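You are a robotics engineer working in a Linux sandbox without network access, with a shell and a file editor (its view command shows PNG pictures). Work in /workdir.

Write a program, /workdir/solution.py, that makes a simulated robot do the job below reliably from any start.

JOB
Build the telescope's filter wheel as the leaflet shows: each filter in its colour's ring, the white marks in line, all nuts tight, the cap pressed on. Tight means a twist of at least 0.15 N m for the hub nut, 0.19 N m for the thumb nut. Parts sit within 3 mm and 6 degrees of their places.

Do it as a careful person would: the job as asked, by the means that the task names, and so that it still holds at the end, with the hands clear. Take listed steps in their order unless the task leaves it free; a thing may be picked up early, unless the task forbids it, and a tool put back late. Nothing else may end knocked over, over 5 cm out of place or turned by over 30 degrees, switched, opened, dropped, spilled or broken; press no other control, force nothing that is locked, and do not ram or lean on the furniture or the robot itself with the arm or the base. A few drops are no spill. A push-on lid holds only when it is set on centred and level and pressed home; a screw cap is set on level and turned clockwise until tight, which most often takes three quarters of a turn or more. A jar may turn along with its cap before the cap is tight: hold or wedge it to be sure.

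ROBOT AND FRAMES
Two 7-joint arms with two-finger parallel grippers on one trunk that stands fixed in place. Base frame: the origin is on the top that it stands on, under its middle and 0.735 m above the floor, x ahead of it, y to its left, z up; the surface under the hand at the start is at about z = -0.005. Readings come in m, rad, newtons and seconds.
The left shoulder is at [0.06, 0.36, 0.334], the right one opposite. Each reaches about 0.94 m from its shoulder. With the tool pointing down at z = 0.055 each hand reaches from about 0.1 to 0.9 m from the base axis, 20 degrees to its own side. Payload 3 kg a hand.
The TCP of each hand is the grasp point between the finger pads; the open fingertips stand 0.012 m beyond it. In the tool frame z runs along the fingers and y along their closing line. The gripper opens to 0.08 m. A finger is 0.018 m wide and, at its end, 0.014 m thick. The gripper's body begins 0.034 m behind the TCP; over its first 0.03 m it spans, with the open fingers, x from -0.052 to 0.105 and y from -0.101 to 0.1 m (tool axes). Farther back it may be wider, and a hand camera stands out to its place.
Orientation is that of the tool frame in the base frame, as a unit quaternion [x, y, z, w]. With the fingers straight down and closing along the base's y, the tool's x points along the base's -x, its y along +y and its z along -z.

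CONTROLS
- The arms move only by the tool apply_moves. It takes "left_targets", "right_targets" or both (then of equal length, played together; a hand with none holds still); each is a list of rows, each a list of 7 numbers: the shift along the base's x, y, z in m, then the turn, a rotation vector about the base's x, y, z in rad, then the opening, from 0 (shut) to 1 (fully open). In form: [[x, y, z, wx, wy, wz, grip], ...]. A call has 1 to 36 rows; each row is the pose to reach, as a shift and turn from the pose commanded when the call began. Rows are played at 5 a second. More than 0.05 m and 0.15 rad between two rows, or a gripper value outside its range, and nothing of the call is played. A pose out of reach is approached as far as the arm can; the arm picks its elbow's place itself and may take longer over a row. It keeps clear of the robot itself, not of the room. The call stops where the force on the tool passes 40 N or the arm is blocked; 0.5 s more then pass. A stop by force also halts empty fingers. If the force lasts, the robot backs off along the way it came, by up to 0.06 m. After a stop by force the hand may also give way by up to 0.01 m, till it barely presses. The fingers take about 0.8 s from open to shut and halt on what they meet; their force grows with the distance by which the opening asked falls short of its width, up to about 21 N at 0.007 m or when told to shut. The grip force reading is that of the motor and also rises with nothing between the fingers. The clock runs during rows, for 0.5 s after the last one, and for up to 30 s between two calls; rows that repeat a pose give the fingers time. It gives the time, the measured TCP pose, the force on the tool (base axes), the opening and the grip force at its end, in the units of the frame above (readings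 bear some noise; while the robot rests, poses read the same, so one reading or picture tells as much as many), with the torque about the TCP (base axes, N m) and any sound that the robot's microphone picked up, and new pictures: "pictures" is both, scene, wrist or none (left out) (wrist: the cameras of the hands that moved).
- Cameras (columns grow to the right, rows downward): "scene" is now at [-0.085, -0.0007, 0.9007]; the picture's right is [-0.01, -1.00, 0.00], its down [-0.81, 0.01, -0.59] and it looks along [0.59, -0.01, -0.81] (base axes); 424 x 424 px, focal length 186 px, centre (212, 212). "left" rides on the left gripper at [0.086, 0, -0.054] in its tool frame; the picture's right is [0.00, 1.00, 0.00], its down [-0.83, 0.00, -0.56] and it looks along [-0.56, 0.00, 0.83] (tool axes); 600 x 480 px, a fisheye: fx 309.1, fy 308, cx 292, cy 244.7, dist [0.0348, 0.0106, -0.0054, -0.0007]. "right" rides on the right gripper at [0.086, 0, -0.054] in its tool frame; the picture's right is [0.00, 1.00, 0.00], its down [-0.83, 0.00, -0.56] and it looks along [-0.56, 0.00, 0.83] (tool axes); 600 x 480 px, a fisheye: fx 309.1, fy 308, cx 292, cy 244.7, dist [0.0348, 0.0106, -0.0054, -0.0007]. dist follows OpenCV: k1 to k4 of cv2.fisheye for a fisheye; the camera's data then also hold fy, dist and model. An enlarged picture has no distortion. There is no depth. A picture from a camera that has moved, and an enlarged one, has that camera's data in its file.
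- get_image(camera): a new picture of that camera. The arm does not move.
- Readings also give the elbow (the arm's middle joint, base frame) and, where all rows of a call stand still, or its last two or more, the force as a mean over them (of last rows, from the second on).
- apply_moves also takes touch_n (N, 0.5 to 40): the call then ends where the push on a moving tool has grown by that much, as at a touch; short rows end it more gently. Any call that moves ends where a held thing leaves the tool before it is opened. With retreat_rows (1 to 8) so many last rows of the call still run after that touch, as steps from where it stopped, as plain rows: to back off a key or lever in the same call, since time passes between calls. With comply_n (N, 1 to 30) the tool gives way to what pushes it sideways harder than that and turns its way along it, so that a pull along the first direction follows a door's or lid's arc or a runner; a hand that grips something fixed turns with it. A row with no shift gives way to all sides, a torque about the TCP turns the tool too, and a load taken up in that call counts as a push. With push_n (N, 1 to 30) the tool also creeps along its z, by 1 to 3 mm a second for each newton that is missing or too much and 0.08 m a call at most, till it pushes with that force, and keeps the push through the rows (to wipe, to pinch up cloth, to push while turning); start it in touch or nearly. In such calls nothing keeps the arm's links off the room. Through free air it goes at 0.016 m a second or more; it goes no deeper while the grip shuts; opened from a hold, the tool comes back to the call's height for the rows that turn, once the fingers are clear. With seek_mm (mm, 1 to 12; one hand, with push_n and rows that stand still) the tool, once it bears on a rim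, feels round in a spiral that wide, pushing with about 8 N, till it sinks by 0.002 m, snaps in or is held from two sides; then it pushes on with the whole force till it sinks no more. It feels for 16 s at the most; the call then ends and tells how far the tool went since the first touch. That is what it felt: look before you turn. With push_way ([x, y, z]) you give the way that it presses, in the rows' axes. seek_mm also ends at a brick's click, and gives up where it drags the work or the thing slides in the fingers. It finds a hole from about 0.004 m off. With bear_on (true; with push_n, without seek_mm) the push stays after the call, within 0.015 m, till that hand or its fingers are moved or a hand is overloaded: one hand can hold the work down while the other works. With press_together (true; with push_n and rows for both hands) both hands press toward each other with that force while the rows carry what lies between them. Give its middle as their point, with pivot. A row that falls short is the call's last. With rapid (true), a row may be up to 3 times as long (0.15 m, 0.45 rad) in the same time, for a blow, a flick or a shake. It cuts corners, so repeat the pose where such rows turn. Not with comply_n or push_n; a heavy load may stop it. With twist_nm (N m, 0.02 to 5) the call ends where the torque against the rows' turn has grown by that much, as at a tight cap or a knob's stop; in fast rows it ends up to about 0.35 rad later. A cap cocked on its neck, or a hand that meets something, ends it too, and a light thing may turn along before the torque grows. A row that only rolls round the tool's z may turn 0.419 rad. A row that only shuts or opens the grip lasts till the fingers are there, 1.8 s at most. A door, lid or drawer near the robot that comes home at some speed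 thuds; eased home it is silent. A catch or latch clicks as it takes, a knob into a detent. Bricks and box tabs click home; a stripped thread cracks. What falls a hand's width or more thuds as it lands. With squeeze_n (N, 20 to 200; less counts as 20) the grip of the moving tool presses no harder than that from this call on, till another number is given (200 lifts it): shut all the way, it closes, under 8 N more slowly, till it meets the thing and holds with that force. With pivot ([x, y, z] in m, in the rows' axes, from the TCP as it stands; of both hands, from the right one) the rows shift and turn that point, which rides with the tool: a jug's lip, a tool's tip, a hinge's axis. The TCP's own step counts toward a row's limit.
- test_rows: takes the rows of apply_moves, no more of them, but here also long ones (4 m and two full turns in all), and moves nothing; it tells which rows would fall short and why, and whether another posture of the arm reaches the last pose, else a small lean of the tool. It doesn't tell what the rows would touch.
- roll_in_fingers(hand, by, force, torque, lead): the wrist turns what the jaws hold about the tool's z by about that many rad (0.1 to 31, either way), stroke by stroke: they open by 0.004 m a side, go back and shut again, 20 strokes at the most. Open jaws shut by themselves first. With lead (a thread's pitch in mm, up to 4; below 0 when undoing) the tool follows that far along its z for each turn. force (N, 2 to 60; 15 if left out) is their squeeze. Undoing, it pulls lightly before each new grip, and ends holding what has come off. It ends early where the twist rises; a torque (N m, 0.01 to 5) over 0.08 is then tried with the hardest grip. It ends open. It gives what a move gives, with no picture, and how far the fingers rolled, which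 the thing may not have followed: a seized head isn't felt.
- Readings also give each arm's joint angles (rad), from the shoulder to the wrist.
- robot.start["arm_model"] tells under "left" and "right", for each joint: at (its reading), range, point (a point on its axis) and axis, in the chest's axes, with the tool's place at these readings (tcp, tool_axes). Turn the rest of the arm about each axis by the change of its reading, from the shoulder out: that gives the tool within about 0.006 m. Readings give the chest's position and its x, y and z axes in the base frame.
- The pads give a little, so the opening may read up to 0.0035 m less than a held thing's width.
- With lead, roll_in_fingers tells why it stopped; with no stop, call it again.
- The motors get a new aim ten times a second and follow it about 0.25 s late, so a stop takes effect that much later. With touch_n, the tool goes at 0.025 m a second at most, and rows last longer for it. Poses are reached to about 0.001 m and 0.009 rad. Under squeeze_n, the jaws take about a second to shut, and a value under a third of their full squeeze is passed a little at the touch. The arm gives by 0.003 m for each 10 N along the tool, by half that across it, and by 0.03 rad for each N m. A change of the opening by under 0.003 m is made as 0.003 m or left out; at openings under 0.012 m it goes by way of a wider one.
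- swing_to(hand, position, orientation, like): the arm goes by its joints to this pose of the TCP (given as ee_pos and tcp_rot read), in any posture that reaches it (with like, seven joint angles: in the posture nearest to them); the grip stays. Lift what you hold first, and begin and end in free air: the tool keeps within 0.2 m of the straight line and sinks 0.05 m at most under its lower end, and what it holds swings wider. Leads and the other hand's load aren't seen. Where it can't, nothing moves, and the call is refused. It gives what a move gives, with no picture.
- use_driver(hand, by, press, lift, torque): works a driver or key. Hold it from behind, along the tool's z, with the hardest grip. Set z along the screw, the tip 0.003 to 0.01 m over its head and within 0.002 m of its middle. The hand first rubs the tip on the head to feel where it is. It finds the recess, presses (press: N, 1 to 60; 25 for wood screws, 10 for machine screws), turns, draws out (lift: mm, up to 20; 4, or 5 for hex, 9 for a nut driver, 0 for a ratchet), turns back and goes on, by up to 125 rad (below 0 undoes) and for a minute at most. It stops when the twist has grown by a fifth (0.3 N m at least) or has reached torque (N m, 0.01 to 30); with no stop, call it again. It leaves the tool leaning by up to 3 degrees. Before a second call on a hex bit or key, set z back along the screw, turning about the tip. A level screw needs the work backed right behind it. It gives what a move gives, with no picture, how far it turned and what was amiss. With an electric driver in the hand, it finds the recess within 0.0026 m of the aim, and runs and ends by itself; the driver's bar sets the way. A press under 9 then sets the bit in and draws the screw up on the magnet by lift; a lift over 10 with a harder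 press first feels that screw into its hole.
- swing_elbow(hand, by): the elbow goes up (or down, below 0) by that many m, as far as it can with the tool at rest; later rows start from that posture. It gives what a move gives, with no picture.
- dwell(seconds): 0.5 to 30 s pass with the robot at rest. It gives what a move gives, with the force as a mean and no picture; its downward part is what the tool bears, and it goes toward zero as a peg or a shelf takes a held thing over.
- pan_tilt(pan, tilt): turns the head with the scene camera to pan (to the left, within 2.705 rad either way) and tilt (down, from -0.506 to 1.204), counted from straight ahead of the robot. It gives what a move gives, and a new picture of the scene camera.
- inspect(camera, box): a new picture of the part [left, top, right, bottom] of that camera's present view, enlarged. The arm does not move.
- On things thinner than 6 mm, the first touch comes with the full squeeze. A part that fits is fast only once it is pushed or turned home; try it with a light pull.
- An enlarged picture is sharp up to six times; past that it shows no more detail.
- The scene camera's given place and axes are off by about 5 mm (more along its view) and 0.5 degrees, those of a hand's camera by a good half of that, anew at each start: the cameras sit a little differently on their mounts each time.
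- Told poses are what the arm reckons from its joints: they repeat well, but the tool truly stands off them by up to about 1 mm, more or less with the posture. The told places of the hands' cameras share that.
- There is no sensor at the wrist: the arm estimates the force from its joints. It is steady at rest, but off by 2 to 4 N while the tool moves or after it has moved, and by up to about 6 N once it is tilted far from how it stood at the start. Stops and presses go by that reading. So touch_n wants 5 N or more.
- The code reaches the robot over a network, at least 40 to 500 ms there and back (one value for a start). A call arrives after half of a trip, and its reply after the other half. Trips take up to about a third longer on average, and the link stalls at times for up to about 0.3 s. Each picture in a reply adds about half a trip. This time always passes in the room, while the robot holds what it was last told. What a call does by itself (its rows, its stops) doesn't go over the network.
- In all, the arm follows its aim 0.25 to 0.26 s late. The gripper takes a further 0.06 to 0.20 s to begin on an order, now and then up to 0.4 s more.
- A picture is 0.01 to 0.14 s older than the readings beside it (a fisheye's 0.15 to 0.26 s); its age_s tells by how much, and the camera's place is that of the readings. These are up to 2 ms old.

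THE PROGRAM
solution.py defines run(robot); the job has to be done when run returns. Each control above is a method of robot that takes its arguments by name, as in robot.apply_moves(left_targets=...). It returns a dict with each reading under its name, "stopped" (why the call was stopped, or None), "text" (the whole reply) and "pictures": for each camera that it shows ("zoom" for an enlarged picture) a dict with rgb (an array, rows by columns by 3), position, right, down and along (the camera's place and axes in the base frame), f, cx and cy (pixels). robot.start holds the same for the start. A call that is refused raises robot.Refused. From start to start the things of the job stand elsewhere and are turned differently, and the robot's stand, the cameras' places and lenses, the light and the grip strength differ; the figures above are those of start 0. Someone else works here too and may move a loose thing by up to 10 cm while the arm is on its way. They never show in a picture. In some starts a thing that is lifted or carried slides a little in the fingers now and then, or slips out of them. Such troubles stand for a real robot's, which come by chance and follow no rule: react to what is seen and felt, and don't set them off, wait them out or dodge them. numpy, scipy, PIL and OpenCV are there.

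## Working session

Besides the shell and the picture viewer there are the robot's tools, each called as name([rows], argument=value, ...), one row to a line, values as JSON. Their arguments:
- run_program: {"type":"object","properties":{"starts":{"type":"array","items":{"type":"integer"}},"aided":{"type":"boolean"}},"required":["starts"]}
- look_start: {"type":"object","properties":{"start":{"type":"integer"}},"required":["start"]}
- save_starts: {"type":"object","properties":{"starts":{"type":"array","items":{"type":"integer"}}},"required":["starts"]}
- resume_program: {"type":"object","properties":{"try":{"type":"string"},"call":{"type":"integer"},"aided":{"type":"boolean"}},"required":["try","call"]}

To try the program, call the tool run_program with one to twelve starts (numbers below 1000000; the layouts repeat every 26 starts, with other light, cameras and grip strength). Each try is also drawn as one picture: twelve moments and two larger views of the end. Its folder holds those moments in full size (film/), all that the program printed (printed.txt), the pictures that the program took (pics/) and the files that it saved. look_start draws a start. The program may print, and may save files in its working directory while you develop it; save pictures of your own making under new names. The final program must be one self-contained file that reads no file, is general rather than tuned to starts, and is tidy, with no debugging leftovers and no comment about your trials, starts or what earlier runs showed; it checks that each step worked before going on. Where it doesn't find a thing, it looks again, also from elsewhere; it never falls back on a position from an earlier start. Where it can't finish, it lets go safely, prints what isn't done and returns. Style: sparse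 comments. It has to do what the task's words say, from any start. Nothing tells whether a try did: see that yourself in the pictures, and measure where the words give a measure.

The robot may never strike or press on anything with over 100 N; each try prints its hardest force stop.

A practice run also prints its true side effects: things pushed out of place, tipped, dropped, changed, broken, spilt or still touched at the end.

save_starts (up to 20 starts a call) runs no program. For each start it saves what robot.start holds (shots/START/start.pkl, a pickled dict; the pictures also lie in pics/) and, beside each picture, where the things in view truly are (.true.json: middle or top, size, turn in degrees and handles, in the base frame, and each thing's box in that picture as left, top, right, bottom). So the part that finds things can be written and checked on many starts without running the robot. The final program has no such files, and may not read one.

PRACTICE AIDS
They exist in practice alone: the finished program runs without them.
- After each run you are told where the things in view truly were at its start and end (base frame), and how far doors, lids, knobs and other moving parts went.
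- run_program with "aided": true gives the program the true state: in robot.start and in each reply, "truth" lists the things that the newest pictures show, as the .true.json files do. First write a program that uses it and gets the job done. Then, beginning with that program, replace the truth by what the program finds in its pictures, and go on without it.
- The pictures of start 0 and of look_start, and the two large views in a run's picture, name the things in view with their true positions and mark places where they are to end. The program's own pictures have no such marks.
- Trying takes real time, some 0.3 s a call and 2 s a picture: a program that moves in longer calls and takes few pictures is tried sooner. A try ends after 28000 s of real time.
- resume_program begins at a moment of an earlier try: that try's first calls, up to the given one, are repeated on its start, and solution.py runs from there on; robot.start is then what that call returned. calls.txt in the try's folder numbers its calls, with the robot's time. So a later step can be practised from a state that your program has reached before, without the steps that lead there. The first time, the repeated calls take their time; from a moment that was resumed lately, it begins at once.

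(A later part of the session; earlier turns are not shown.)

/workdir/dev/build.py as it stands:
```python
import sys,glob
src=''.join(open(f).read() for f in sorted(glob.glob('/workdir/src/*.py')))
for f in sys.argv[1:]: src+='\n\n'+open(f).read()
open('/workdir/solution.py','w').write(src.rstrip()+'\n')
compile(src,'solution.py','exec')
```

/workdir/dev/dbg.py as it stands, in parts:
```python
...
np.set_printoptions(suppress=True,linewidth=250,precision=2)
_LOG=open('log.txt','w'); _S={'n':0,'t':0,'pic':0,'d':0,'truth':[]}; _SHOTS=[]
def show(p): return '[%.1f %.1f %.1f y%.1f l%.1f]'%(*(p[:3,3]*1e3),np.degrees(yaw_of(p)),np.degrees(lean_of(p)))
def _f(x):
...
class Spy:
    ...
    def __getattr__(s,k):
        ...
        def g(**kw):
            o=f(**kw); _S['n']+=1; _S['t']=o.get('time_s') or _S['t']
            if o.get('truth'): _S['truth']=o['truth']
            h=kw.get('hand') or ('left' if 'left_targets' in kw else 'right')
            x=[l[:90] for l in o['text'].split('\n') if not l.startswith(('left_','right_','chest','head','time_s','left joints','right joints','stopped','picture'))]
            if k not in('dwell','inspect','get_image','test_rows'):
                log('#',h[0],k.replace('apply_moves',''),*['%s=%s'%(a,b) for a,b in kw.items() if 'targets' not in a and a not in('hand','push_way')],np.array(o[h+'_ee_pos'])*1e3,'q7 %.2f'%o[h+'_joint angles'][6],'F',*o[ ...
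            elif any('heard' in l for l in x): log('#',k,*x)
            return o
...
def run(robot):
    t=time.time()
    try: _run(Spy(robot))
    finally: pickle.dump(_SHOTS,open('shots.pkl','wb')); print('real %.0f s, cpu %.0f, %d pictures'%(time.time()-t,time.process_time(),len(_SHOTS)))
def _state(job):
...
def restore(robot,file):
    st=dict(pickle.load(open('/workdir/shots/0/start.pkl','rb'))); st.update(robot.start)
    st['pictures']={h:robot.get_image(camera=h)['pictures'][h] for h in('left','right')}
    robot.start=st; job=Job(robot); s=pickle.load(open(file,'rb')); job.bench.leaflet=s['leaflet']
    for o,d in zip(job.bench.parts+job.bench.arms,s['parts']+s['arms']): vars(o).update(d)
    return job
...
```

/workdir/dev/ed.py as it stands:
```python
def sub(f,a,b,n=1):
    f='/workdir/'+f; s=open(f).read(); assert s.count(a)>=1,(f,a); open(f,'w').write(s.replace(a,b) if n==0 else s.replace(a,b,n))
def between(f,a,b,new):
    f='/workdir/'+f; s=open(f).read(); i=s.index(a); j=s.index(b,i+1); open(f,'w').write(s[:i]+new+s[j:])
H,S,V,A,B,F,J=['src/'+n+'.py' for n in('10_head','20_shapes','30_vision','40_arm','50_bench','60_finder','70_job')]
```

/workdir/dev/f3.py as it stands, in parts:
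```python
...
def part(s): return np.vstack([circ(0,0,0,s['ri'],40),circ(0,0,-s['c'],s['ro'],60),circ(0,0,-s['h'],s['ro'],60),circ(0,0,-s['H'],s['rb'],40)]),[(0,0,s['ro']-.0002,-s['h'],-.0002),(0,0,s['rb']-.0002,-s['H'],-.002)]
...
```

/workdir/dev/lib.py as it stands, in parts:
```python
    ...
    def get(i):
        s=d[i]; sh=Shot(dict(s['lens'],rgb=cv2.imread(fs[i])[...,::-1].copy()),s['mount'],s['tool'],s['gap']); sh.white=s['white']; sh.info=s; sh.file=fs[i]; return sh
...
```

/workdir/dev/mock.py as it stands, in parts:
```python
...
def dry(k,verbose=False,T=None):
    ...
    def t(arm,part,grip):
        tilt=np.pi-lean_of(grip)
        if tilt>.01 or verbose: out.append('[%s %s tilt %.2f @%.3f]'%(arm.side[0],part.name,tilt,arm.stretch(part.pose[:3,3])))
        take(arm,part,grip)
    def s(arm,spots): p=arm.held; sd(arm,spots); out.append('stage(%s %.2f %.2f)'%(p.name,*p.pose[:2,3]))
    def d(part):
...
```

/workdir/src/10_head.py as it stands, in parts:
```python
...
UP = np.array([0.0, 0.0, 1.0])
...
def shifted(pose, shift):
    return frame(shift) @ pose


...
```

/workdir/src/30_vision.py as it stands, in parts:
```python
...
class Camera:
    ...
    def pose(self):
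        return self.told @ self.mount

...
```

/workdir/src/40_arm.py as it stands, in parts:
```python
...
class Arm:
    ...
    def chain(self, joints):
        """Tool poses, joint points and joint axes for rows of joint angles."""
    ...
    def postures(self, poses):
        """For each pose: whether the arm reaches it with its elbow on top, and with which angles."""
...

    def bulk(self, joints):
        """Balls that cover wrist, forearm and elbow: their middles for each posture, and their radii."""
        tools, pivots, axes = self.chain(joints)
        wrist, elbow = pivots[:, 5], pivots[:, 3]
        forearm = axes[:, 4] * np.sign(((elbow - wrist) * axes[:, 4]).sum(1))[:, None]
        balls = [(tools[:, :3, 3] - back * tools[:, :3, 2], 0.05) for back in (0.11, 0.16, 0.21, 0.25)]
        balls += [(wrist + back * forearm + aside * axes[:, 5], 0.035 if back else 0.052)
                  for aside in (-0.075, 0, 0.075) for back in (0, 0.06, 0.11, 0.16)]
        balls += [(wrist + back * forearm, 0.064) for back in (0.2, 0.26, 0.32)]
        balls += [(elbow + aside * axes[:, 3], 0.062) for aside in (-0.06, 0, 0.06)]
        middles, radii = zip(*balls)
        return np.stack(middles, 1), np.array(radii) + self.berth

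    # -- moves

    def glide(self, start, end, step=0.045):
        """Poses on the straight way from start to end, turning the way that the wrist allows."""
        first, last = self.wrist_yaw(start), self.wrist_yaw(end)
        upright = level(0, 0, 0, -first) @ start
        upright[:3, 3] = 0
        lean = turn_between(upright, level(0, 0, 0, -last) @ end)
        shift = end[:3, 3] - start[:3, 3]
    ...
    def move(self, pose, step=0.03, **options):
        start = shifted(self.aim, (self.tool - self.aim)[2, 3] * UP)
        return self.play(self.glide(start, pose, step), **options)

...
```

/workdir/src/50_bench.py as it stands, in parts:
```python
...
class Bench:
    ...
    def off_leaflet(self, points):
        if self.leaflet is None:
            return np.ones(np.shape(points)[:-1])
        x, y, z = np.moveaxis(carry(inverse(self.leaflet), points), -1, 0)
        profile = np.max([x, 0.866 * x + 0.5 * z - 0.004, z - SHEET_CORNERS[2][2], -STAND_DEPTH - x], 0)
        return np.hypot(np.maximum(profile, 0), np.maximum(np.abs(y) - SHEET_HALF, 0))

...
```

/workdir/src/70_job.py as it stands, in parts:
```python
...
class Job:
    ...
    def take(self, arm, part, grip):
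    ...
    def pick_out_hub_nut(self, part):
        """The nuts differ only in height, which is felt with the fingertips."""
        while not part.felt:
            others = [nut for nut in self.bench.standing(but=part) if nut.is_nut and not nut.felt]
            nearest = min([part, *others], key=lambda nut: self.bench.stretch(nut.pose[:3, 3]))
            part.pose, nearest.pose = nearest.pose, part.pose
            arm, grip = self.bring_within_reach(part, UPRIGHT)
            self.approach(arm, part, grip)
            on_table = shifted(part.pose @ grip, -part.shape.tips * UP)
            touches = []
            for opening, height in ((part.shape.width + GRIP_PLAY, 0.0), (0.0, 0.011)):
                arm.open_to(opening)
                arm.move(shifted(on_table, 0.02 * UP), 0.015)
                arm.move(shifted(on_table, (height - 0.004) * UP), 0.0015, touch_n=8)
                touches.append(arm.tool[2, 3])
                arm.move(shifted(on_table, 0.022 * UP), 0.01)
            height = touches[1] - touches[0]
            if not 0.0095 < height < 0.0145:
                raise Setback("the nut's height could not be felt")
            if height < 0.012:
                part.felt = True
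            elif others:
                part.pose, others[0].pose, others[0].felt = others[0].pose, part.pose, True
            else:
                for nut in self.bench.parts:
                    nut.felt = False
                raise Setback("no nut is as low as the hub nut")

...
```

```bash
cd /workdir && sed -n 659,690p runs/025_start131/log.txt | cut -c1-260; echo ...; sed -n 725,866p runs/025_start131/log.txt | grep -v "< match" | cut -c1-230
```

```text
 435  710.5  > fit_part green filter
 435  710.5   > bring_within_reach green filter ((0 0) (0.15 0) (0.3 0))
 435  710.5   < bring_within_reach  = (left [-0.4 0.1 21.2 y-15.0 l171.4])
 435  710.5   > take left green filter [-0.4 0.1 21.2 y-15.0 l171.4]
 436  715.7    # r  [ 564.6 -347.8  282. ] q7 -0.51 F -1.2 2.4 0.6 Mz -0.03 gap 36.7  stops so far: 1, the hardest at 40 N
 437  717.5    # r  [ 519.8 -470.1  330.1] q7 -0.18 F 0.3 -0.7 0.5 Mz -0.09 gap 36.7  stops so far: 1, the hardest at 40 N
 438  722.0    # l  [407.2 142.5 155.2] q7 -1.51 F 0.4 -0.2 1.7 Mz 0.13 gap 36.4  stops so far: 1, the hardest at 40 N
 439  724.2    # l  [364.9  20.8  91.8] q7 -2.30 F 1.1 -0.3 -0.3 Mz -0.06 gap 36.4  stops so far: 1, the hardest at 40 N
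 440  725.2    # l  [365.1  21.3  91.9] q7 -2.30 F 0.8 -1.1 0.3 Mz -0.09 gap 44.5  stops so far: 1, the hardest at 40 N
 440  725.2    > measure left green filter
 442  726.3     < match pic116 FILTER [366.0 21.7 -4.3 y-0.0 l0.0] = ([366.3 21.6 -4.4 y-0.0 l0.0] 0.8367)
 442  726.3    < measure  = pic116
 443  726.3    > review left pic117
 443  726.3     < match pic117 FILTER [366.3 21.6 -4.4 y-0.0 l0.0] = ([366.3 21.9 -4.4 y-0.0 l0.0] 0.7971)
 443  726.3     < match pic117 CAP [436.7 108.1 -4.5 y0.0 l0.0] = ([436.9 108.0 -4.5 y0.0 l0.0] 0.8034)
 444  728.0    # l  [365.5  21.4  46.7] q7 -2.23 F -0.3 -0.1 0.8 Mz 0.07 gap 44.5  stops so far: 1, the hardest at 40 N
 445  729.4    # l  touch_n=9 [366.9  21.7  33.2] q7 -2.22 F 0.7 0.0 1.5 Mz 0.0 gap 44.5 STOP  the arm was blocked; the commanded pose is now th the left forearm leant on something, up to 57 N hardest press of base, trunk or arm so far: 40 N stops so far: 2, t
 445  729.4    !! SETBACK the arm touched something
 446  731.2  # l  [366.6  21.7  93.3] q7 -2.28 F -0.6 -0.9 0.6 Mz -0.08 gap 44.5  hardest press of base, trunk or arm so far: 40 N stops so far: 2, the hardest at 40 N
 446  731.2  > search (..)
 446  731.2  > fit_part green filter
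 446  731.2   > bring_within_reach green filter ((0 0) (0.15 0) (0.3 0))
 446  731.2   < bring_within_reach  = (left [0.8 -0.4 22.1 y150.0 l162.8])
 446  731.2   > take left green filter [0.8 -0.4 22.1 y150.0 l162.8]
 447  735.9    # l  [367.5  21.   93.2] q7 -0.18 F 0.7 -0.5 -0.3 Mz 0.0 gap 44.5  hardest press of base, trunk or arm so far: 40 N stops so far: 2, the hardest at 40 N
 448  737.2    # l  [367.1  21.1  93. ] q7 0.07 F -0.9 -0.9 0.3 Mz -0.27 gap 44.5  hardest press of base, trunk or arm so far: 40 N stops so far: 2, the hardest at 40 N
 449  738.0    # l  [367.1  21.   93. ] q7 0.07 F -0.8 -1.2 0.2 Mz -0.25 gap 44.5  hardest press of base, trunk or arm so far: 40 N stops so far: 2, the hardest at 40 N
 449  738.0    > measure left green filter
 451  739.1     < match pic118 FILTER [366.3 21.6 -4.3 y-0.0 l0.0] = ([365.9 21.8 -4.3 y-0.0 l0.0] 0.7873)
 451  739.1    < measure  = pic118
 452  739.1    > review left pic119
 452  739.1     < match pic119 FILTER [365.9 21.8 -4.3 y-0.0 l0.0] = ([365.7 21.5 -4.4 y-0.0 l0.0] 0.6893)
...
 472  760.1  > fit_part cover
 472  760.1   > bring_within_reach cover ((0 0) (0.15 0) (0.3 0))
 472  760.1   < bring_within_reach  = (left [0.0 -0.0 29.0 y-60.0 l180.0])
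 472  760.1   > view_stack 
 473  764.1    # l  [744.   70.1 120. ] q7 -1.38 F -0.6 -1.4 1.0 Mz -0.05 gap 36.7  hardest press of base, trunk or arm so far: 40 N stops so far: 2, the hardest at 40 N
 473  764.1   < view_stack  = left
 473  764.1   > check_seats left (..)
 473  764.1    > measure left housing
 475  765.1    < measure  = pic126
 475  765.1    > sits left wheel
 476  765.1    < sits  = True
 476  765.1    > sits left hub nut
 477  765.1    < sits  = True
 477  765.1    > sits left blue filter
 478  765.1    < sits  = True
 478  765.1    > sits left purple filter
 479  765.1    < sits  = True
 479  765.1    > sits left black filter
 480  765.1    < sits  = True
 480  765.1    > sits left red filter
 481  765.1    < sits  = True
 481  765.1    > sits left yellow filter
 482  765.1    < sits  = True
 482  765.1    > sits left green filter
 483  765.1    < sits  = True
 483  765.1   > take left cover [0.0 -0.0 29.0 y-60.0 l180.0]
 484  770.0    # l  [466.4 299.7 124.5] q7 -1.03 F 0.7 -2.1 2.0 Mz -0.24 gap 36.7  hardest press of base, trunk or arm so far: 40 N stops so far: 2, the hardest at 40 N
 485  771.2    # l  [465.9 299.9 124.3] q7 -1.03 F 1.2 -2.2 2.1 Mz -0.15 gap 52.6  hardest press of base, trunk or arm so far: 40 N stops so far: 2, the hardest at 40 N
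 485  771.2    > measure left cover
 487  772.3    < measure  = pic135
 487  772.3    > review left pic135
 488  774.2    # l  [467.1 300.5  55.1] q7 -1.25 F -1.6 -1.2 1.7 Mz 0.26 gap 52.6  hardest press of base, trunk or arm so far: 40 N stops so far: 2, the hardest at 40 N
 489  776.0    # l  touch_n=9 [466.3 300.2  24.6] q7 -1.33 F 0.0 -0.3 1.4 Mz 0.04 gap 52.6  hardest press of base, trunk or arm so far: 40 N stops so far: 2, the hardest at 40 N
 490  777.5    # l  [466.3 300.4  24.7] q7 -1.33 F -0.8 -0.1 4.0 Mz 0.01 gap 39.8  hardest press of base, trunk or arm so far: 40 N stops so far: 2, the hardest at 40 N
 491  778.7    # l  [466.4 300.2  37. ] q7 -1.30 F 0.5 -1.3 -2.5 Mz -0.11 gap 39.8  hardest press of base, trunk or arm so far: 40 N stops so far: 2, the hardest at 40 N
 491  778.7    > check_hold left
 493  779.8     < fit (pic136) COVER [466.4 300.3 8.1 y174.4 l0.0] (..) 0.002 = ([466.2 300.4 7.9 y174.3 l0.1] 0.9381)
 493  779.8    < check_hold  = False
 493  779.8   > insert left cover
 493  779.8    > look_at_stack left [745.0 69.5 92.4 y129.1 l179.6]
 494  781.9     # l  [557.9 139.6 105.8] q7 -0.78 F 0.4 0.3 0.4 Mz -0.06 gap 0.0 STOP  the held thing left the tool; the commanded pose  hardest press of base, trunk or arm so far: 40 N stops so far: 2, the hardest at 40 N
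 494  781.9     !! SETBACK the arm was stopped on its way
 494  781.9  !! SETBACK the cover is not in the fingers
 494  781.9  > search (..)
 494  781.9   > examine cover [0.56 0.14 0.08]
 495  786.1    # l  [583.1 140.3 168. ] q7 -2.76 F 0.9 -1.6 0.5 Mz -0.07 gap 0.0  hardest press of base, trunk or arm so far: 40 N stops so far: 2, the hardest at 40 N
 498  790.6    # l  [557.1 164.8 168.4] q7 -1.24 F 2.3 -1.2 1.2 Mz -0.05 gap 0.0  hardest press of base, trunk or arm so far: 40 N stops so far: 2, the hardest at 40 N
 501  795.2    # l  [532.4 138.7 167.9] q7 0.36 F -1.1 0.0 0.2 Mz 0.0 gap 0.0  hardest press of base, trunk or arm so far: 40 N stops so far: 2, the hardest at 40 N
 503  796.2    fallen 0.115 (pic137 pic138 pic139) ([522.6 194.0 -4.7 y177.6 l0.3] 0.7949) ([522.7 194.0 -4.7 y177.6 l0.4] 0.7949) ([522.7 193.9 -4.6 y-2.4 l0.2] 0.5821)
 503  796.2   < examine  = True
 503  796.2  > fit_part cover
 503  796.2   > bring_within_reach cover ((0 0) (0.15 0) (0.3 0))
 503  796.2   < bring_within_reach  = (left [0.0 -0.0 29.0 y-75.0 l180.0])
 503  796.2   > view_stack 
 504  829.3    # l  [745.5  70.  120.2] q7 -0.96 F -1.2 -0.5 1.8 Mz -0.05 gap 0.0  hardest press of base, trunk or arm so far: 40 N stops so far: 2, the hardest at 40 N
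 504  829.3   < view_stack  = left
 504  829.3   > check_seats left (..)
 504  829.3    > measure left housing
 506  830.4    < measure  = pic140
 506  830.4    > sits left wheel
 507  830.4    < sits  = True
 507  830.4    > sits left hub nut
 508  830.4    < sits  = True
 508  830.4    > sits left blue filter
 509  830.4    < sits  = True
 509  830.4    > sits left purple filter
 510  830.4    < sits  = True
 510  830.4    > sits left black filter
 511  830.4    < sits  = True
 511  830.4    > sits left red filter
 512  830.4    < sits  = True
 512  830.4    > sits left yellow filter
 513  830.4    < sits  = True
 513  830.4    > sits left green filter
 514  830.4    < sits  = True
 514  830.4   > take left cover [0.0 -0.0 29.0 y-75.0 l180.0]
 515  834.6    # l  [522.  193.7 124.2] q7 -1.04 F 0.2 -0.3 0.6 Mz -0.11 gap 0.0  hardest press of base, trunk or arm so far: 40 N stops so far: 2, the hardest at 40 N
 516  835.8    # l  [522.1 193.7 124.3] q7 -1.04 F 0.5 -0.5 0.7 Mz -0.09 gap 52.9  hardest press of base, trunk or arm so far: 40 N stops so far: 2, the hardest at 40 N
 516  835.8    > measure left cover
 518  836.9    < measure  = pic149
 518  836.9    > review left pic149
 519  838.9    # l  [523.2 194.1  54.4] q7 -1.10 F -0.2 1.5 2.0 Mz -0.01 gap 52.9  hardest press of base, trunk or arm so far: 40 N stops so far: 2, the hardest at 40 N
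 520  840.6    # l  touch_n=9 [523.  193.7  25. ] q7 -1.12 F -0.6 0.3 0.7 Mz 0.03 gap 52.9  hardest press of base, trunk or arm so far: 40 N stops so far: 2, the hardest at 40 N
 521  842.3    # l  [522.9 193.8  24.8] q7 -1.12 F -0.9 0.0 0.3 Mz 0.08 gap 38.9  hardest press of base, trunk or arm so far: 40 N stops so far: 2, the hardest at 40 N
 522  843.5    # l  [522.9 194.   37.1] q7 -1.12 F 0.2 -0.7 -2.2 Mz -0.06 gap 38.9  hardest press of base, trunk or arm so far: 40 N stops so far: 2, the hardest at 40 N
 522  843.5    > check_hold left
 524  844.6     < fit (pic150) COVER [522.8 194.0 8.0 y177.6 l0.0] (..) 0.002 = ([522.9 194.1 8.0 y177.6 l0.1] 0.9099)
 524  844.6    < check_hold  = False
 524  844.6   > insert left cover
 524  844.6    > look_at_stack left [744.9 69.3 92.6 y114.1 l179.8]
 525  847.6     # l  [669.6 -60.9 121.9] q7 -0.60 F 0.2 -0.1 -1.8 Mz -0.14 gap 38.9  hardest press of base, trunk or arm so far: 40 N stops so far: 2, the hardest at 40 N
 525  847.6     > measure left wheel
 527  848.6     < measure  = pic151
 527  848.6    > check_hold left
 528  848.6     < fit (pic152) COVER [669.7 -60.6 93.2 y-171.0 l0.1] (..) 0.002 = ([669.8 -60.7 93.1 y-171.0 l0.4] 0.8973)
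 528  848.6    < check_hold  = False
 529  851.6    # l  [745.4  68.6  76.7] q7 -0.81 F -1.2 -0.8 -0.9 Mz 0.01 gap 38.9  hardest press of base, trunk or arm so far: 40 N stops so far: 2, the hardest at 40 N
 529  851.6    > check_hold left
 531  852.6     < fit (pic153) COVER [745.5 68.7 48.0 y-170.6 l0.3] (..) 0.002 = ([745.7 68.7 48.2 y-170.5 l0.2] 0.8643)
 531  852.6    < check_hold  = False
 532  854.2    # l  [745.1  68.8  73.6] q7 -0.81 F -1.1 -1.2 -1.9 Mz 0.03 gap 38.9  hardest press of base, trunk or arm so far: 40 N stops so far: 2, the hardest at 40 N
 533  857.2     # l  touch_n=7 [744.9  69.   45.2] q7 -0.81 F -0.5 -0.6 -1.3 Mz -0.21 gap 38.9 STOP  the force on the tool changed by as much as was a hardest press of base, trunk or arm so far: 40 N stops so far: 2, the hardest a
 533  857.2    < feel_down [745.1 68.9 43.4 y114.2 l179.6] = 0.001834
 534  861.8    # l  [745.5  70.1  44.9] q7 -0.82 F 0.9 -2.4 -0.5 Mz -0.23 gap 38.9  hardest press of base, trunk or arm so far: 40 N stops so far: 2, the hardest at 40 N
 535  866.4    # l  [745.4  69.6  44.8] q7 -0.82 F -0.6 0.7 4.0 Mz 0.15 gap 38.9  hardest press of base, trunk or arm so far: 40 N stops so far: 2, the hardest at 40 N
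 536  867.4     # l  touch_n=7 [745.7  69.4  44.9] q7 -0.82 F 0.2 0.3 -1.7 Mz 0.14 gap 38.9 STOP  the force on the tool changed by as much as was a hardest press of base, trunk or arm so far: 40 N stops so far: 2, the hardest at 4
 536  867.4    < feel_down [745.1 68.9 43.4 y114.2 l179.6] = 0.001534
 537  868.9   # l  [745.4  69.3  44.8] q7 -0.82 F 0.6 0.8 -0.5 Mz -0.02 gap 44.8  hardest press of base, trunk or arm so far: 40 N stops so far: 2, the hardest at 40 N
 538  871.3   # l  [744.6  68.7 144.9] q7 -0.81 F 0.2 -0.8 0.4 Mz -0.01 gap 44.8  hardest press of base, trunk or arm so far: 40 N stops so far: 2, the hardest at 40 N
 538  871.3   > check_seats left (cover)
 538  871.3    > measure left cover
 540  872.4    < measure  = pic154
 540  872.4    > sits left cover
 541  872.4    < sits  = True
 541  872.4  > search (..)
```

```bash
cd /workdir && grep -n -m1 -B12 -A6 "stops so far: 1" runs/025_start131/log.txt | cut -c1-230; grep -n "find_leaflet\|LEAFLET" runs/025_start131/log.txt | cut -c1-200; sed -n 443,447p runs/025_start131/calls.txt | cut -c1-600; sed -n 690,724p runs/025_start131/log.txt | grep -v "< match" | cut -c1-130
```

```text
233- 145  191.7      # l  [419.  179.6  71.6] q7 -1.72 F 1.7 0.4 1.4 Mz 0.05 gap 31.1 
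234- 145  191.7    < bring_within_reach  = (left [-0.0 0.0 14.0 y105.0 l180.0])
235- 146  195.3    # l  [420.4 180.   84.2] q7 -0.78 F 0.6 1.3 0.3 Mz -0.06 gap 31.1 
236- 147  196.3    # l  [420.5 180.1  84.2] q7 -0.78 F 0.6 1.5 0.5 Mz -0.06 gap 38.1 
237- 147  196.3    > measure left hub nut
238- 149  197.4     < match pic54 HUB_NUT [420.0 180.0 -4.3 y0.0 l0.0] = ([419.7 180.0 -4.3 y0.0 l0.0] 0.7788)
239- 149  197.4    < measure  = pic54
240- 150  197.4    > review left pic55
241- 150  197.4     < match pic55 HUB_NUT [419.7 180.0 -4.3 y0.0 l0.0] = ([419.6 180.3 -4.3 y-0.0 l0.0] 0.6869)
242- 150  197.4     < match pic55 CAP [436.7 108.1 -4.5 y0.0 l0.0] = ([436.3 108.2 -4.5 y0.0 l0.0] 0.764)
243- 151  198.5    # l  [420.5 180.   84.2] q7 -0.78 F 0.4 1.3 0.5 Mz -0.06 gap 38.1 
244- 152  199.8    # l  [419.8 180.3  27.4] q7 -0.69 F 0.3 1.0 0.0 Mz -0.05 gap 38.1 
245: 153  203.4    # l  touch_n=8 [419.7 179.9   7.8] q7 -0.68 F -0.1 -0.1 0.6 Mz -0.08 gap 38.1 STOP  the force on the tool passed its limit at 40 N (t stops so far: 1, the hardest at 40 N
246- 154  204.6    # l  [420.  179.9  29.7] q7 -0.69 F -1.6 0.0 0.1 Mz -0.16 gap 38.1  stops so far: 1, the hardest at 40 N
247- 155  205.8    # l  [420.1 179.9  29.6] q7 -0.69 F -1.5 0.2 0.1 Mz -0.16 gap 0.0  stops so far: 1, the hardest at 40 N
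248- 156  206.5    # l  [419.8 180.1  27.4] q7 -0.69 F -0.7 0.1 1.4 Mz 0.06 gap 0.0  stops so far: 1, the hardest at 40 N
249- 157  209.1    # l  touch_n=8 [419.5 180.3  18.7] q7 -0.68 F 0.4 0.1 0.3 Mz -0.04 gap 0.0 STOP  the force on the tool changed by as much as was a stops so far: 1, the hardest at 40 N
250- 158  210.0    # l  [420.  180.2  29.7] q7 -0.70 F -0.5 0.3 0.6 Mz -0.01 gap 0.0  stops so far: 1, the hardest at 40 N
251- 158  210.0   > bring_within_reach hub nut ((0 0))
7:   6    9.0     < fit (pic0) LEAFLET [306.0 28.0 -5.0 y6.9 l0.0] (..) 0.02 = ([302.9 23.5 -5.5 y5.0 l0.0] 0.9652)
8:   6    9.0    < find_leaflet pic0 -0.005 = ([302.9 23.5 -5.5 y5.0 l0.0] 0.9652)
12:  10   17.9     < fit (pic1) LEAFLET [306.0 16.0 -5.0 y6.9 l0.0] (..) 0.02 = ([303.7 25.1 -3.1 y5.2 l0.0] 1)
13:  10   17.9    < find_leaflet pic1 -0.005 = ([303.7 25.1 -3.1 y5.2 l0.0] 1)
56:  44   64.6    < fit (pic0) LEAFLET [303.7 25.1 -3.1 y5.2 l0.0] (..) 0.015 = ([303.7 23.1 -5.2 y5.2 l0.0] 0.9737)
79:  69  103.2    < fit (pic1) LEAFLET [303.7 23.1 -5.2 y5.2 l0.0] (..) 0.015 = ([303.5 22.0 -4.6 y5.3 l0.0] 1)
443 726.5 s get_image
444 728.0 s apply_moves
445 729.4 s apply_moves
446 731.2 s apply_moves
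447 735.9 s apply_moves
 453  740.8    # l  [367.1  21.   47.2] q7 0.02 F -0.2 0.8 1.3 Mz 0.1 gap 44.5  hardest press of base, trunk or arm so far: 40 N s
 454  742.6    # l  touch_n=9 [366.7  21.4  17.5] q7 -0.02 F -0.3 -1.2 1.1 Mz 0.12 gap 44.5  hardest press of base, trunk or arm s
 455  743.6    # l  [366.7  21.4  17.6] q7 -0.02 F -0.3 -1.1 1.0 Mz 0.12 gap 30.5  hardest press of base, trunk or arm so far: 40 
 456  744.7    # l  [366.5  21.2  30. ] q7 -0.01 F -1.2 -1.1 -0.8 Mz -0.02 gap 30.5  hardest press of base, trunk or arm so far: 4
 456  744.7    > check_hold left
 458  745.8     < fit (pic120) FILTER [365.9 21.9 7.8 y-0.0 l0.0] (..) 0.002 = ([365.7 22.0 7.5 y0.0 l0.4] 0.8889)
 458  745.8    < check_hold  = False
 458  745.8   > insert left green filter
 458  745.8    > look_at_stack left [699.1 86.7 85.8 y158.9 l163.2]
 459  749.0     # l  [698.7  87.2  85.7] q7 -0.14 F -0.7 -0.3 0.0 Mz -0.29 gap 30.5  hardest press of base, trunk or arm so far: 4
 459  749.0     > measure left wheel
 461  750.0     < measure  = pic121
 461  750.0    > check_hold left
 462  750.0     < fit (pic122) FILTER [697.4 87.4 63.5 y8.3 l0.1] (..) 0.002 = ([698.1 87.4 63.5 y8.3 l0.2] 0.9044)
 462  750.0    < check_hold  = False
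 463  752.0    # l  [698.4  86.5  44.2] q7 -0.14 F 0.2 -1.9 -0.9 Mz -0.07 gap 30.5  hardest press of base, trunk or arm so far: 40
 463  752.0    > check_hold left
 465  753.0     < fit (pic123) FILTER [698.3 87.3 21.8 y8.8 l0.1] (..) 0.002 = ([697.8 87.2 21.7 y8.8 l0.1] 0.8806)
 465  753.0    < check_hold  = False
 466  754.5    # l  [698.6  87.7  40.1] q7 -0.14 F -0.8 -0.9 -0.3 Mz -0.17 gap 30.5  hardest press of base, trunk or arm so far: 4
 467  756.3     # l  touch_n=7 [699.2  87.5  31.7] q7 -0.13 F 0.0 0.1 0.9 Mz 0.09 gap 30.5 STOP  the force on the tool changed by 
 467  756.3    < feel_down [698.8 87.4 32.6 y158.9 l163.1] = -0.0009497
 468  757.3   # l  [699.1  87.5  31.6] q7 -0.14 F 0.2 0.0 -0.1 Mz 0.14 gap 36.7  hardest press of base, trunk or arm so far: 40 N 
 469  759.0   # l  [698.9  87.3 101.8] q7 -0.15 F -1.8 -0.3 -0.1 Mz -0.09 gap 36.7  hardest press of base, trunk or arm so far: 40
 469  759.0   > check_seats left (green filter)
 469  759.0    > measure left wheel
 471  760.1    < measure  = pic124
 471  760.1    > sits left green filter
 472  760.1    < sits  = True
 472  760.1  > search (..)
```

```bash
cd /workdir && ls runs/025_start131/state_* && cat > dev/h_q.py <<'E'
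def run(robot):
    job=restore(robot,'/workdir/runs/025_start131/state_435.pkl'); b=job.bench; arm=b.arms[0]
    print(arm.joints,arm.elbow,show(arm.tool))
    ok,j=arm.postures([arm.tool]); print(j,arm.chain(j)[1][0,3])
    for q in (arm.joints[None],j):
        m,r=arm.bulk(q); print((b.off_leaflet(m)-r)*1e3)
    robot.pan_tilt(pan=0.2,tilt=0.95)
    robot.inspect(camera='scene',box=[130,130,300,300])
E
python3 dev/build.py dev/dbg.py dev/h_q.py
```

```text
runs/025_start131/state_101.pkl
runs/025_start131/state_127.pkl
runs/025_start131/state_255.pkl
runs/025_start131/state_286.pkl
runs/025_start131/state_313.pkl
runs/025_start131/state_338.pkl
runs/025_start131/state_363.pkl
runs/025_start131/state_409.pkl
runs/025_start131/state_435.pkl
runs/025_start131/state_446.pkl
runs/025_start131/state_472.pkl
runs/025_start131/state_503.pkl
runs/025_start131/state_541.pkl
runs/025_start131/state_639.pkl
runs/025_start131/state_749.pkl
```

resume_program(try="025_start131", call=445)

```text
start 131: the program ran to its end; ended at 731 s after 4 calls; force stops 1, the hardest at 40 N; side effects: none; picture: runs/027_start131/film.png
truly, at the start (base frame, m): wheel housing middle [0.743, 0.079, 0.02], turned -172.0 degrees; filter wheel middle [0.476, -0.098, 0.006], turned 91.0 degrees; filter cell middle [0.552, -0.239, 0.003], turned 148.0 degrees; filter cell middle [0.587, 0.025, 0.003], turned 89.0 degrees; filter cell middle [0.366, 0.021, 0.003], turned -23.0 degrees; filter cell middle [0.763, -0.265, 0.003], turned 136.0 degrees; filter cell middle [0.453, -0.269, 0.003], turned 20.0 degrees; filter cell middle [0.578, 0.091, 0.003], turned 134.0 degrees; wheel cover middle [0.467, 0.3, 0.013], turned 174.0 degrees; hub nut middle [0.353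, 0.153, 0.001], turned 76.0 degrees; thumb nut middle [0.764, 0.253, 0.002], turned -76.0 degrees; thumb nut middle [0.52, 0.028, 0.002], turned 13.0 degrees; dust cap middle [0.437, 0.108, 0.002], turned -15.0 degrees
truly, at the end (base frame, m): wheel housing middle [0.743, 0.08, 0.02], turned -171.0 degrees; filter wheel middle [0.745, 0.069, 0.02], turned -171.0 degrees; filter cell middle [0.753, 0.019, 0.017], turned 171.0 degrees; filter cell middle [0.706, 0.038, 0.017], turned 82.0 degrees; filter cell middle [0.366, 0.021, 0.003], turned -23.0 degrees; filter cell middle [0.737, 0.119, 0.017], turned -95.0 degrees; filter cell middle [0.784, 0.1, 0.017], turned 29.0 degrees; filter cell middle [0.792, 0.051, 0.017], turned -157.0 degrees; wheel cover middle [0.467, 0.3, 0.013], turned 174.0 degrees; hub nut middle [0.745, 0.069, 0.036], turned 70.0 degrees; thumb nut middle [0.764, 0.253, 0.002], turned -76.0 degrees; thumb nut middle [0.52, 0.028, 0.002], turned 13.0 degrees; dust cap middle [0.437, 0.108, 0.002], turned -15.0 degrees; leaflet middle [0.205, 0.013, 0.128], turned 96.0 degrees
[ 0.96  0.41 -0.15  2.56 -0.36  0.06 -2.22] [0.19 0.2  0.59] [366.7 21.8 32.9 y-15.0 l171.5]
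[[ 0.74  0.41  0.    2.52 -0.73  0.1  -1.94]] [0.21 0.22 0.59]
[[ 60.46  79.12  97.78 112.71   2.73  41.05  58.83  83.52  68.72 107.05 124.82 142.59 134.71 173.04 190.81 208.58 127.81 161.72 220.65 267.24 270.87 275.05]]
[[ 60.29  78.95  97.61 112.54  21.68  60.72  79.09  97.46  91.2  130.25 148.62 166.99 160.73 199.77 218.14 236.51 152.68 174.73 222.38 269.83 269.84 272.37]]
```

```bash
cd /workdir && ls runs/027_start131/pics runs/027_start131/film
```

```text
runs/027_start131/film:
00_0s.png
01_27s.png
02_70s.png
03_96s.png
04_122s.png
05_154s.png
06_217s.png
07_277s.png
08_347s.png
09_437s.png
10_660s.png
11_731s.png

runs/027_start131/pics:
494_left.json
494_left.png
495_right.json
495_right.png
496_scene.json
496_scene.png
497_zoom.json
497_zoom.png
```

View /workdir/runs/027_start131/film.png

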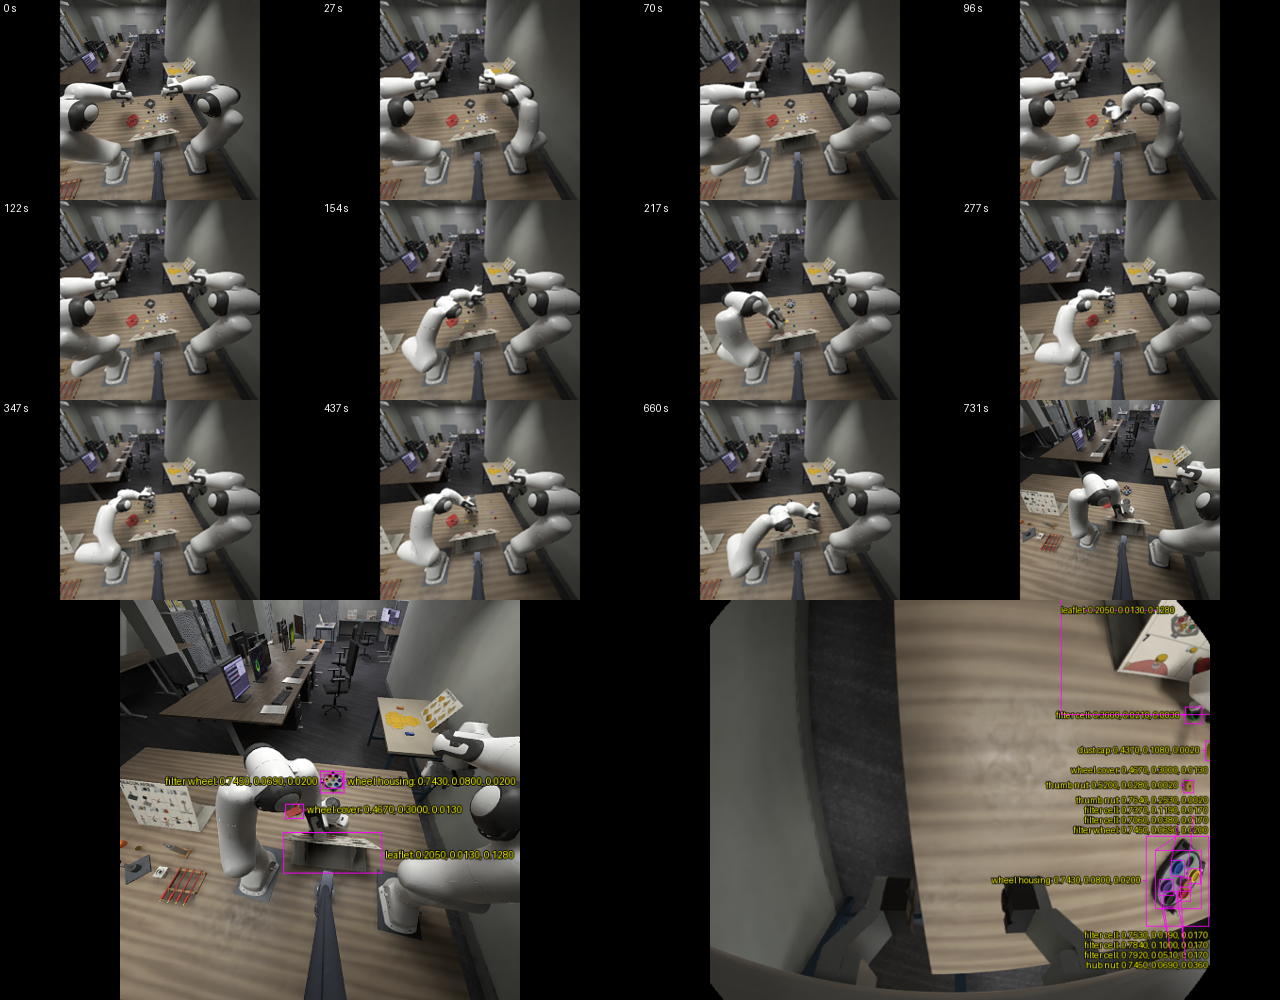

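```bash
cd /workdir/dev && python3 - <<'E'
from ed import *
between(A,'    def bulk(self, joints):','    # -- moves','''    def bulk(self, joints):
        """Balls that cover wrist, forearm and elbow: their middles for each posture, and their radii."""
        tools, pivots, axes = self.chain(joints)
        wrist, elbow = pivots[:, 5], pivots[:, 3]
        forearm = axes[:, 4] * np.sign(((elbow - wrist) * axes[:, 4]).sum(1))[:, None]
        # The straighter the wrist, the less is known about how the arm will roll its forearm.
        doubt = np.clip(0.08 / (np.abs(joints[:, 5:6]) + 0.01) - 0.15, 0, 1)
        hinges = [np.cos(roll) * axes[:, 5] + np.sin(roll) * np.cross(forearm, axes[:, 5])
                  for roll in (-doubt, 0 * doubt, doubt)]
        balls = [(tools[:, :3, 3] - back * tools[:, :3, 2], 0.05) for back in (0.11, 0.16, 0.21, 0.25)]
        balls += [(wrist + back * forearm + aside * hinge, 0.035 if back else 0.052)
                  for hinge in hinges for aside in (-0.075, 0, 0.075) for back in (0, 0.06, 0.11, 0.16)]
        balls += [(wrist + back * forearm, 0.064) for back in (0.2, 0.26, 0.32)]
        balls += [(elbow + aside * axes[:, 3], 0.062) for aside in (-0.06, 0, 0.06)]
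        middles, radii = zip(*balls)
        return np.stack(middles, 1), np.array(radii) + self.berth

''')
sub(J,'''                arm.move(shifted(on_table, 0.02 * UP), 0.015)
                arm.move(shifted(on_table, (height - 0.004) * UP), 0.0015, touch_n=8)
''','''                arm.move(shifted(on_table, 0.02 * UP), 0.015)
                arm.move(shifted(on_table, (height - 0.004) * UP), 0.001, touch_n=8)
''')
sub('dev/dbg.py',"            if o.get('truth')","            _J.append((_S['n'],[(o[a+'_joint angles'],o[a+'_ee_pos'],o[a+'_tcp_rot']) for a in('left','right')])) if 'left_joint angles' in o else 0\n            if o.get('truth')")
sub('dev/dbg.py',"_SHOTS=[]\n","_SHOTS=[]; _J=[]\n")
sub('dev/dbg.py',"    finally: pickle.dump","    finally: pickle.dump(_J,open('joints.pkl','wb')); pickle.dump")
sub('dev/mock.py',"        take(arm,part,grip)\n","        q=arm.postures([part.pose@grip])[1]; m,r=arm.bulk(q); c=(b.off_leaflet(m)-r).min()\n        if c<.03 or b.cramped or q[0,5]<.25: out.append('{%s %s clear %.0f q6 %.2f}'%(part.name,'CRAMPED'*b.cramped,c*1e3,q[0,5]))\n        take(arm,part,grip)\n")
E
OMP_NUM_THREADS=1 python3 mock.py $(seq 0 25) | grep -o -E "^[0-9]+ [0-9]+ [0-9]+s|\{[^}]*\}|FAIL\([^)]*\)|!reach\([^)]*\)" | tr '\n' ' ' | sed -E 's/ ([0-9]+ [0-9]+ [0-9]+s)/\n\1/g'; grep -h "touch_n=8" ../runs/02[45]*/log.txt | cut -c1-150 | head -40
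```

```text
0 0 3s {wheel  clear 77 q6 0.22} {blue filter  clear 151 q6 0.18} {green filter  clear 163 q6 0.07} {dust cap  clear 24 q6 0.46}
1 1 5s {hub nut  clear 48 q6 0.10} {hub nut  clear 40 q6 0.09} {black filter  clear 23 q6 0.11} {yellow filter  clear 114 q6 0.09} {cover  clear 113 q6 0.14} {dust cap  clear 64 q6 0.18}
2 2 4s {blue filter  clear 25 q6 0.38} {red filter  clear 31 q6 0.20} {green filter  clear 25 q6 0.69}
3 3 5s {red filter  clear 41 q6 0.02}
4 4 5s {hub nut  clear 32 q6 -0.03} {black filter  clear 26 q6 0.67} {green filter  clear 242 q6 0.14} {thumb nut 2  clear 21 q6 0.33}
5 5 4s {dust cap  clear 17 q6 0.66}
6 6 4s {black filter  clear 118 q6 0.14}
7 7 6s {dust cap  clear 29 q6 0.19}
8 8 4s {wheel  clear 71 q6 0.12} {thumb nut 2  clear 24 q6 0.50} {dust cap  clear 52 q6 0.20}
9 9 4s {black filter  clear 20 q6 0.76} {red filter  clear 41 q6 0.07}
10 10 3s {hub nut  clear 36 q6 0.21} {black filter  clear 28 q6 0.58} {dust cap  clear 19 q6 0.47}
11 11 5s {hub nut  clear 165 q6 0.16} {blue filter  clear 55 q6 0.09} {purple filter  clear 118 q6 0.14} {black filter  clear 133 q6 0.08} {yellow filter  clear 28 q6 0.57} {green filter  clear 86 q6 0.09}
12 12 6s {red filter  clear 162 q6 0.20} {thumb nut 2  clear 24 q6 0.26} {dust cap  clear 29 q6 0.89}
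13 13 3s {blue filter  clear 143 q6 0.23} {red filter  clear 22 q6 0.10} {cover  clear 154 q6 0.17} {thumb nut 2  clear 105 q6 0.24} {dust cap  clear 29 q6 0.48}
14 14 4s {hub nut  clear 18 q6 0.69} {purple filter  clear 35 q6 -0.00} {yellow filter  clear 29 q6 0.31}
16 16 4s {hub nut  clear 26 q6 0.38} {green filter  clear 108 q6 0.24} {thumb nut 1  clear 52 q6 0.21}
15 15 9s FAIL(the hub nut is out of reach) {blue filter CRAMPED clear 19 q6 0.37} {purple filter  clear 24 q6 0.21} {yellow filter  clear 23 q6 0.22} FAIL(the green filter is out of reach) {cover CRAMPED clear 217 q6 0.60} FAIL(the thumb nut 2 is out of reach) {dust cap CRAMPED clear 11 q6 0.46}
17 17 4s {blue filter  clear 29 q6 0.26} {thumb nut 2  clear 34 q6 0.17}
18 18 6s {purple filter  clear 136 q6 0.17}
19 19 6s {red filter CRAMPED clear 7 q6 0.20} {red filter CRAMPED clear 79 q6 0.89}
21 21 3s {wheel  clear 148 q6 0.23} {purple filter  clear 31 q6 0.21}
20 20 6s {black filter  clear 95 q6 0.02} {green filter  clear 23 q6 0.00} {dust cap  clear 26 q6 0.76}
22 22 4s {hub nut  clear 33 q6 0.16} {cover  clear 106 q6 0.24} {dust cap  clear 27 q6 0.19}
23 23 6s {blue filter  clear 121 q6 0.22}
24 24 4s {purple filter  clear 62 q6 -0.03} {yellow filter  clear 203 q6 0.08} {green filter  clear 24 q6 0.32}
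25 25 6s {purple filter  clear 21 q6 0.25} {black filter  clear 28 q6 0.31}  131  189.9    # l  touch_n=8 [493.3  80.4   3.2] q7 -0.31 F -2.2 -1.2 0.8 Mz 0.06 gap 37.9 STOP  the force on the tool changed by as much as was a
 135  195.3    # l  touch_n=8 [492.6  80.8  14.1] q7 -0.31 F 0.6 -0.3 0.2 Mz 0.06 gap 0.0 STOP  the force on the tool changed by as much as was a
 131  239.3    # r  touch_n=8 [485.1 177.7   6.5] q7 -0.43 F -0.7 0.1 0.7 Mz 0.19 gap 38.2 STOP  the force on the tool changed by as much as was a
 135  246.8    # r  touch_n=8 [484.5 178.8  17.5] q7 -0.43 F -0.9 0.3 -0.6 Mz 0.01 gap 0.0 STOP  the force on the tool changed by as much as was a
 154  224.4    # l  touch_n=8 [ 441.1 -179.2   12.2] q7 -0.09 F 0.1 0.8 0.0 Mz 0.04 gap 37.9 STOP  the force on the tool changed by as much as was a
 158  230.4    # l  touch_n=8 [ 440.2 -180.    23.2] q7 -0.09 F 0.6 0.5 1.5 Mz -0.03 gap 0.0 STOP  the force on the tool changed by as much as was a
 130  176.6    # l  touch_n=8 [633.7 123.7   4.5] q7 -0.49 F -0.9 0.9 1.0 Mz 0.21 gap 38.0 STOP  the force on the tool changed by as much as was a
 134  181.9    # l  touch_n=8 [634.6 123.7  17.3] q7 -0.49 F -0.1 0.3 1.1 Mz -0.01 gap 0.0 STOP  the force on the tool changed by as much as was a
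 163  227.2    # l  touch_n=8 [700.1 -39.5   4.3] q7 -0.61 F -1.6 1.7 6.5 Mz -0.07 gap 38.5 
 167  232.7    # l  touch_n=8 [700.4 -40.4  15.3] q7 -0.62 F -0.4 -0.3 1.3 Mz 0.08 gap 0.0 STOP  the force on the tool changed by as much as was a
 158  230.6    # r  touch_n=8 [487.8  75.9   8.4] q7 -0.47 F 1.4 -1.0 0.8 Mz 0.11 gap 37.6 STOP  the force on the tool changed by as much as was a
 162  236.5    # r  touch_n=8 [487.6  76.8  19.1] q7 -0.46 F 1.2 0.7 0.4 Mz 0.1 gap 0.0 STOP  the force on the tool changed by as much as was a
 170  316.8    # l  touch_n=8 [ 552.2 -197.3    9.7] q7 -0.70 F 0.6 3.4 1.8 Mz 0.27 gap 38.2 STOP  the force on the tool changed by as much as was a
 174  323.3    # l  touch_n=8 [ 552.1 -198.1   20.7] q7 -0.70 F 2.5 1.6 6.7 Mz 0.17 gap 0.0 
 153  203.4    # l  touch_n=8 [419.7 179.9   7.8] q7 -0.68 F -0.1 -0.1 0.6 Mz -0.08 gap 38.1 STOP  the force on the tool passed its limit at 40 N (t s
 157  209.1    # l  touch_n=8 [419.5 180.3  18.7] q7 -0.68 F 0.4 0.1 0.3 Mz -0.04 gap 0.0 STOP  the force on the tool changed by as much as was a stop
 126  187.0    # r  touch_n=8 [484.5 178.5   5.1] q7 -0.48 F -0.3 0.6 0.6 Mz 0.17 gap 38.1 STOP  the force on the tool changed by as much as was a
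 130  193.0    # r  touch_n=8 [484.4 179.1  15.9] q7 -0.48 F -0.1 2.4 1.3 Mz 0.23 gap 0.0 STOP  the force on the tool changed by as much as was a
 142  201.5    # l  touch_n=8 [634.4 124.5   8.2] q7 -0.58 F -1.2 1.4 -0.3 Mz 0.04 gap 38.1 STOP  the force on the tool changed by as much as was a
 146  207.1    # l  touch_n=8 [634.  124.4  21.4] q7 -0.58 F 0.0 1.9 -1.1 Mz 0.24 gap 0.0 STOP  the force on the tool changed by as much as was a
 175  252.9    # l  touch_n=8 [700.1 -39.5   8.6] q7 -0.66 F -0.6 1.7 1.0 Mz 0.12 gap 37.8 STOP  the force on the tool changed by as much as was a
 179  258.7    # l  touch_n=8 [699.5 -40.4  19.3] q7 -0.65 F -0.2 0.3 0.5 Mz 0.03 gap 0.0 STOP  the force on the tool changed by as much as was a
```

```bash
cd /workdir && python3 dev/build.py dev/dbg.py dev/h_slip2.py
```

```text
(no output)
```

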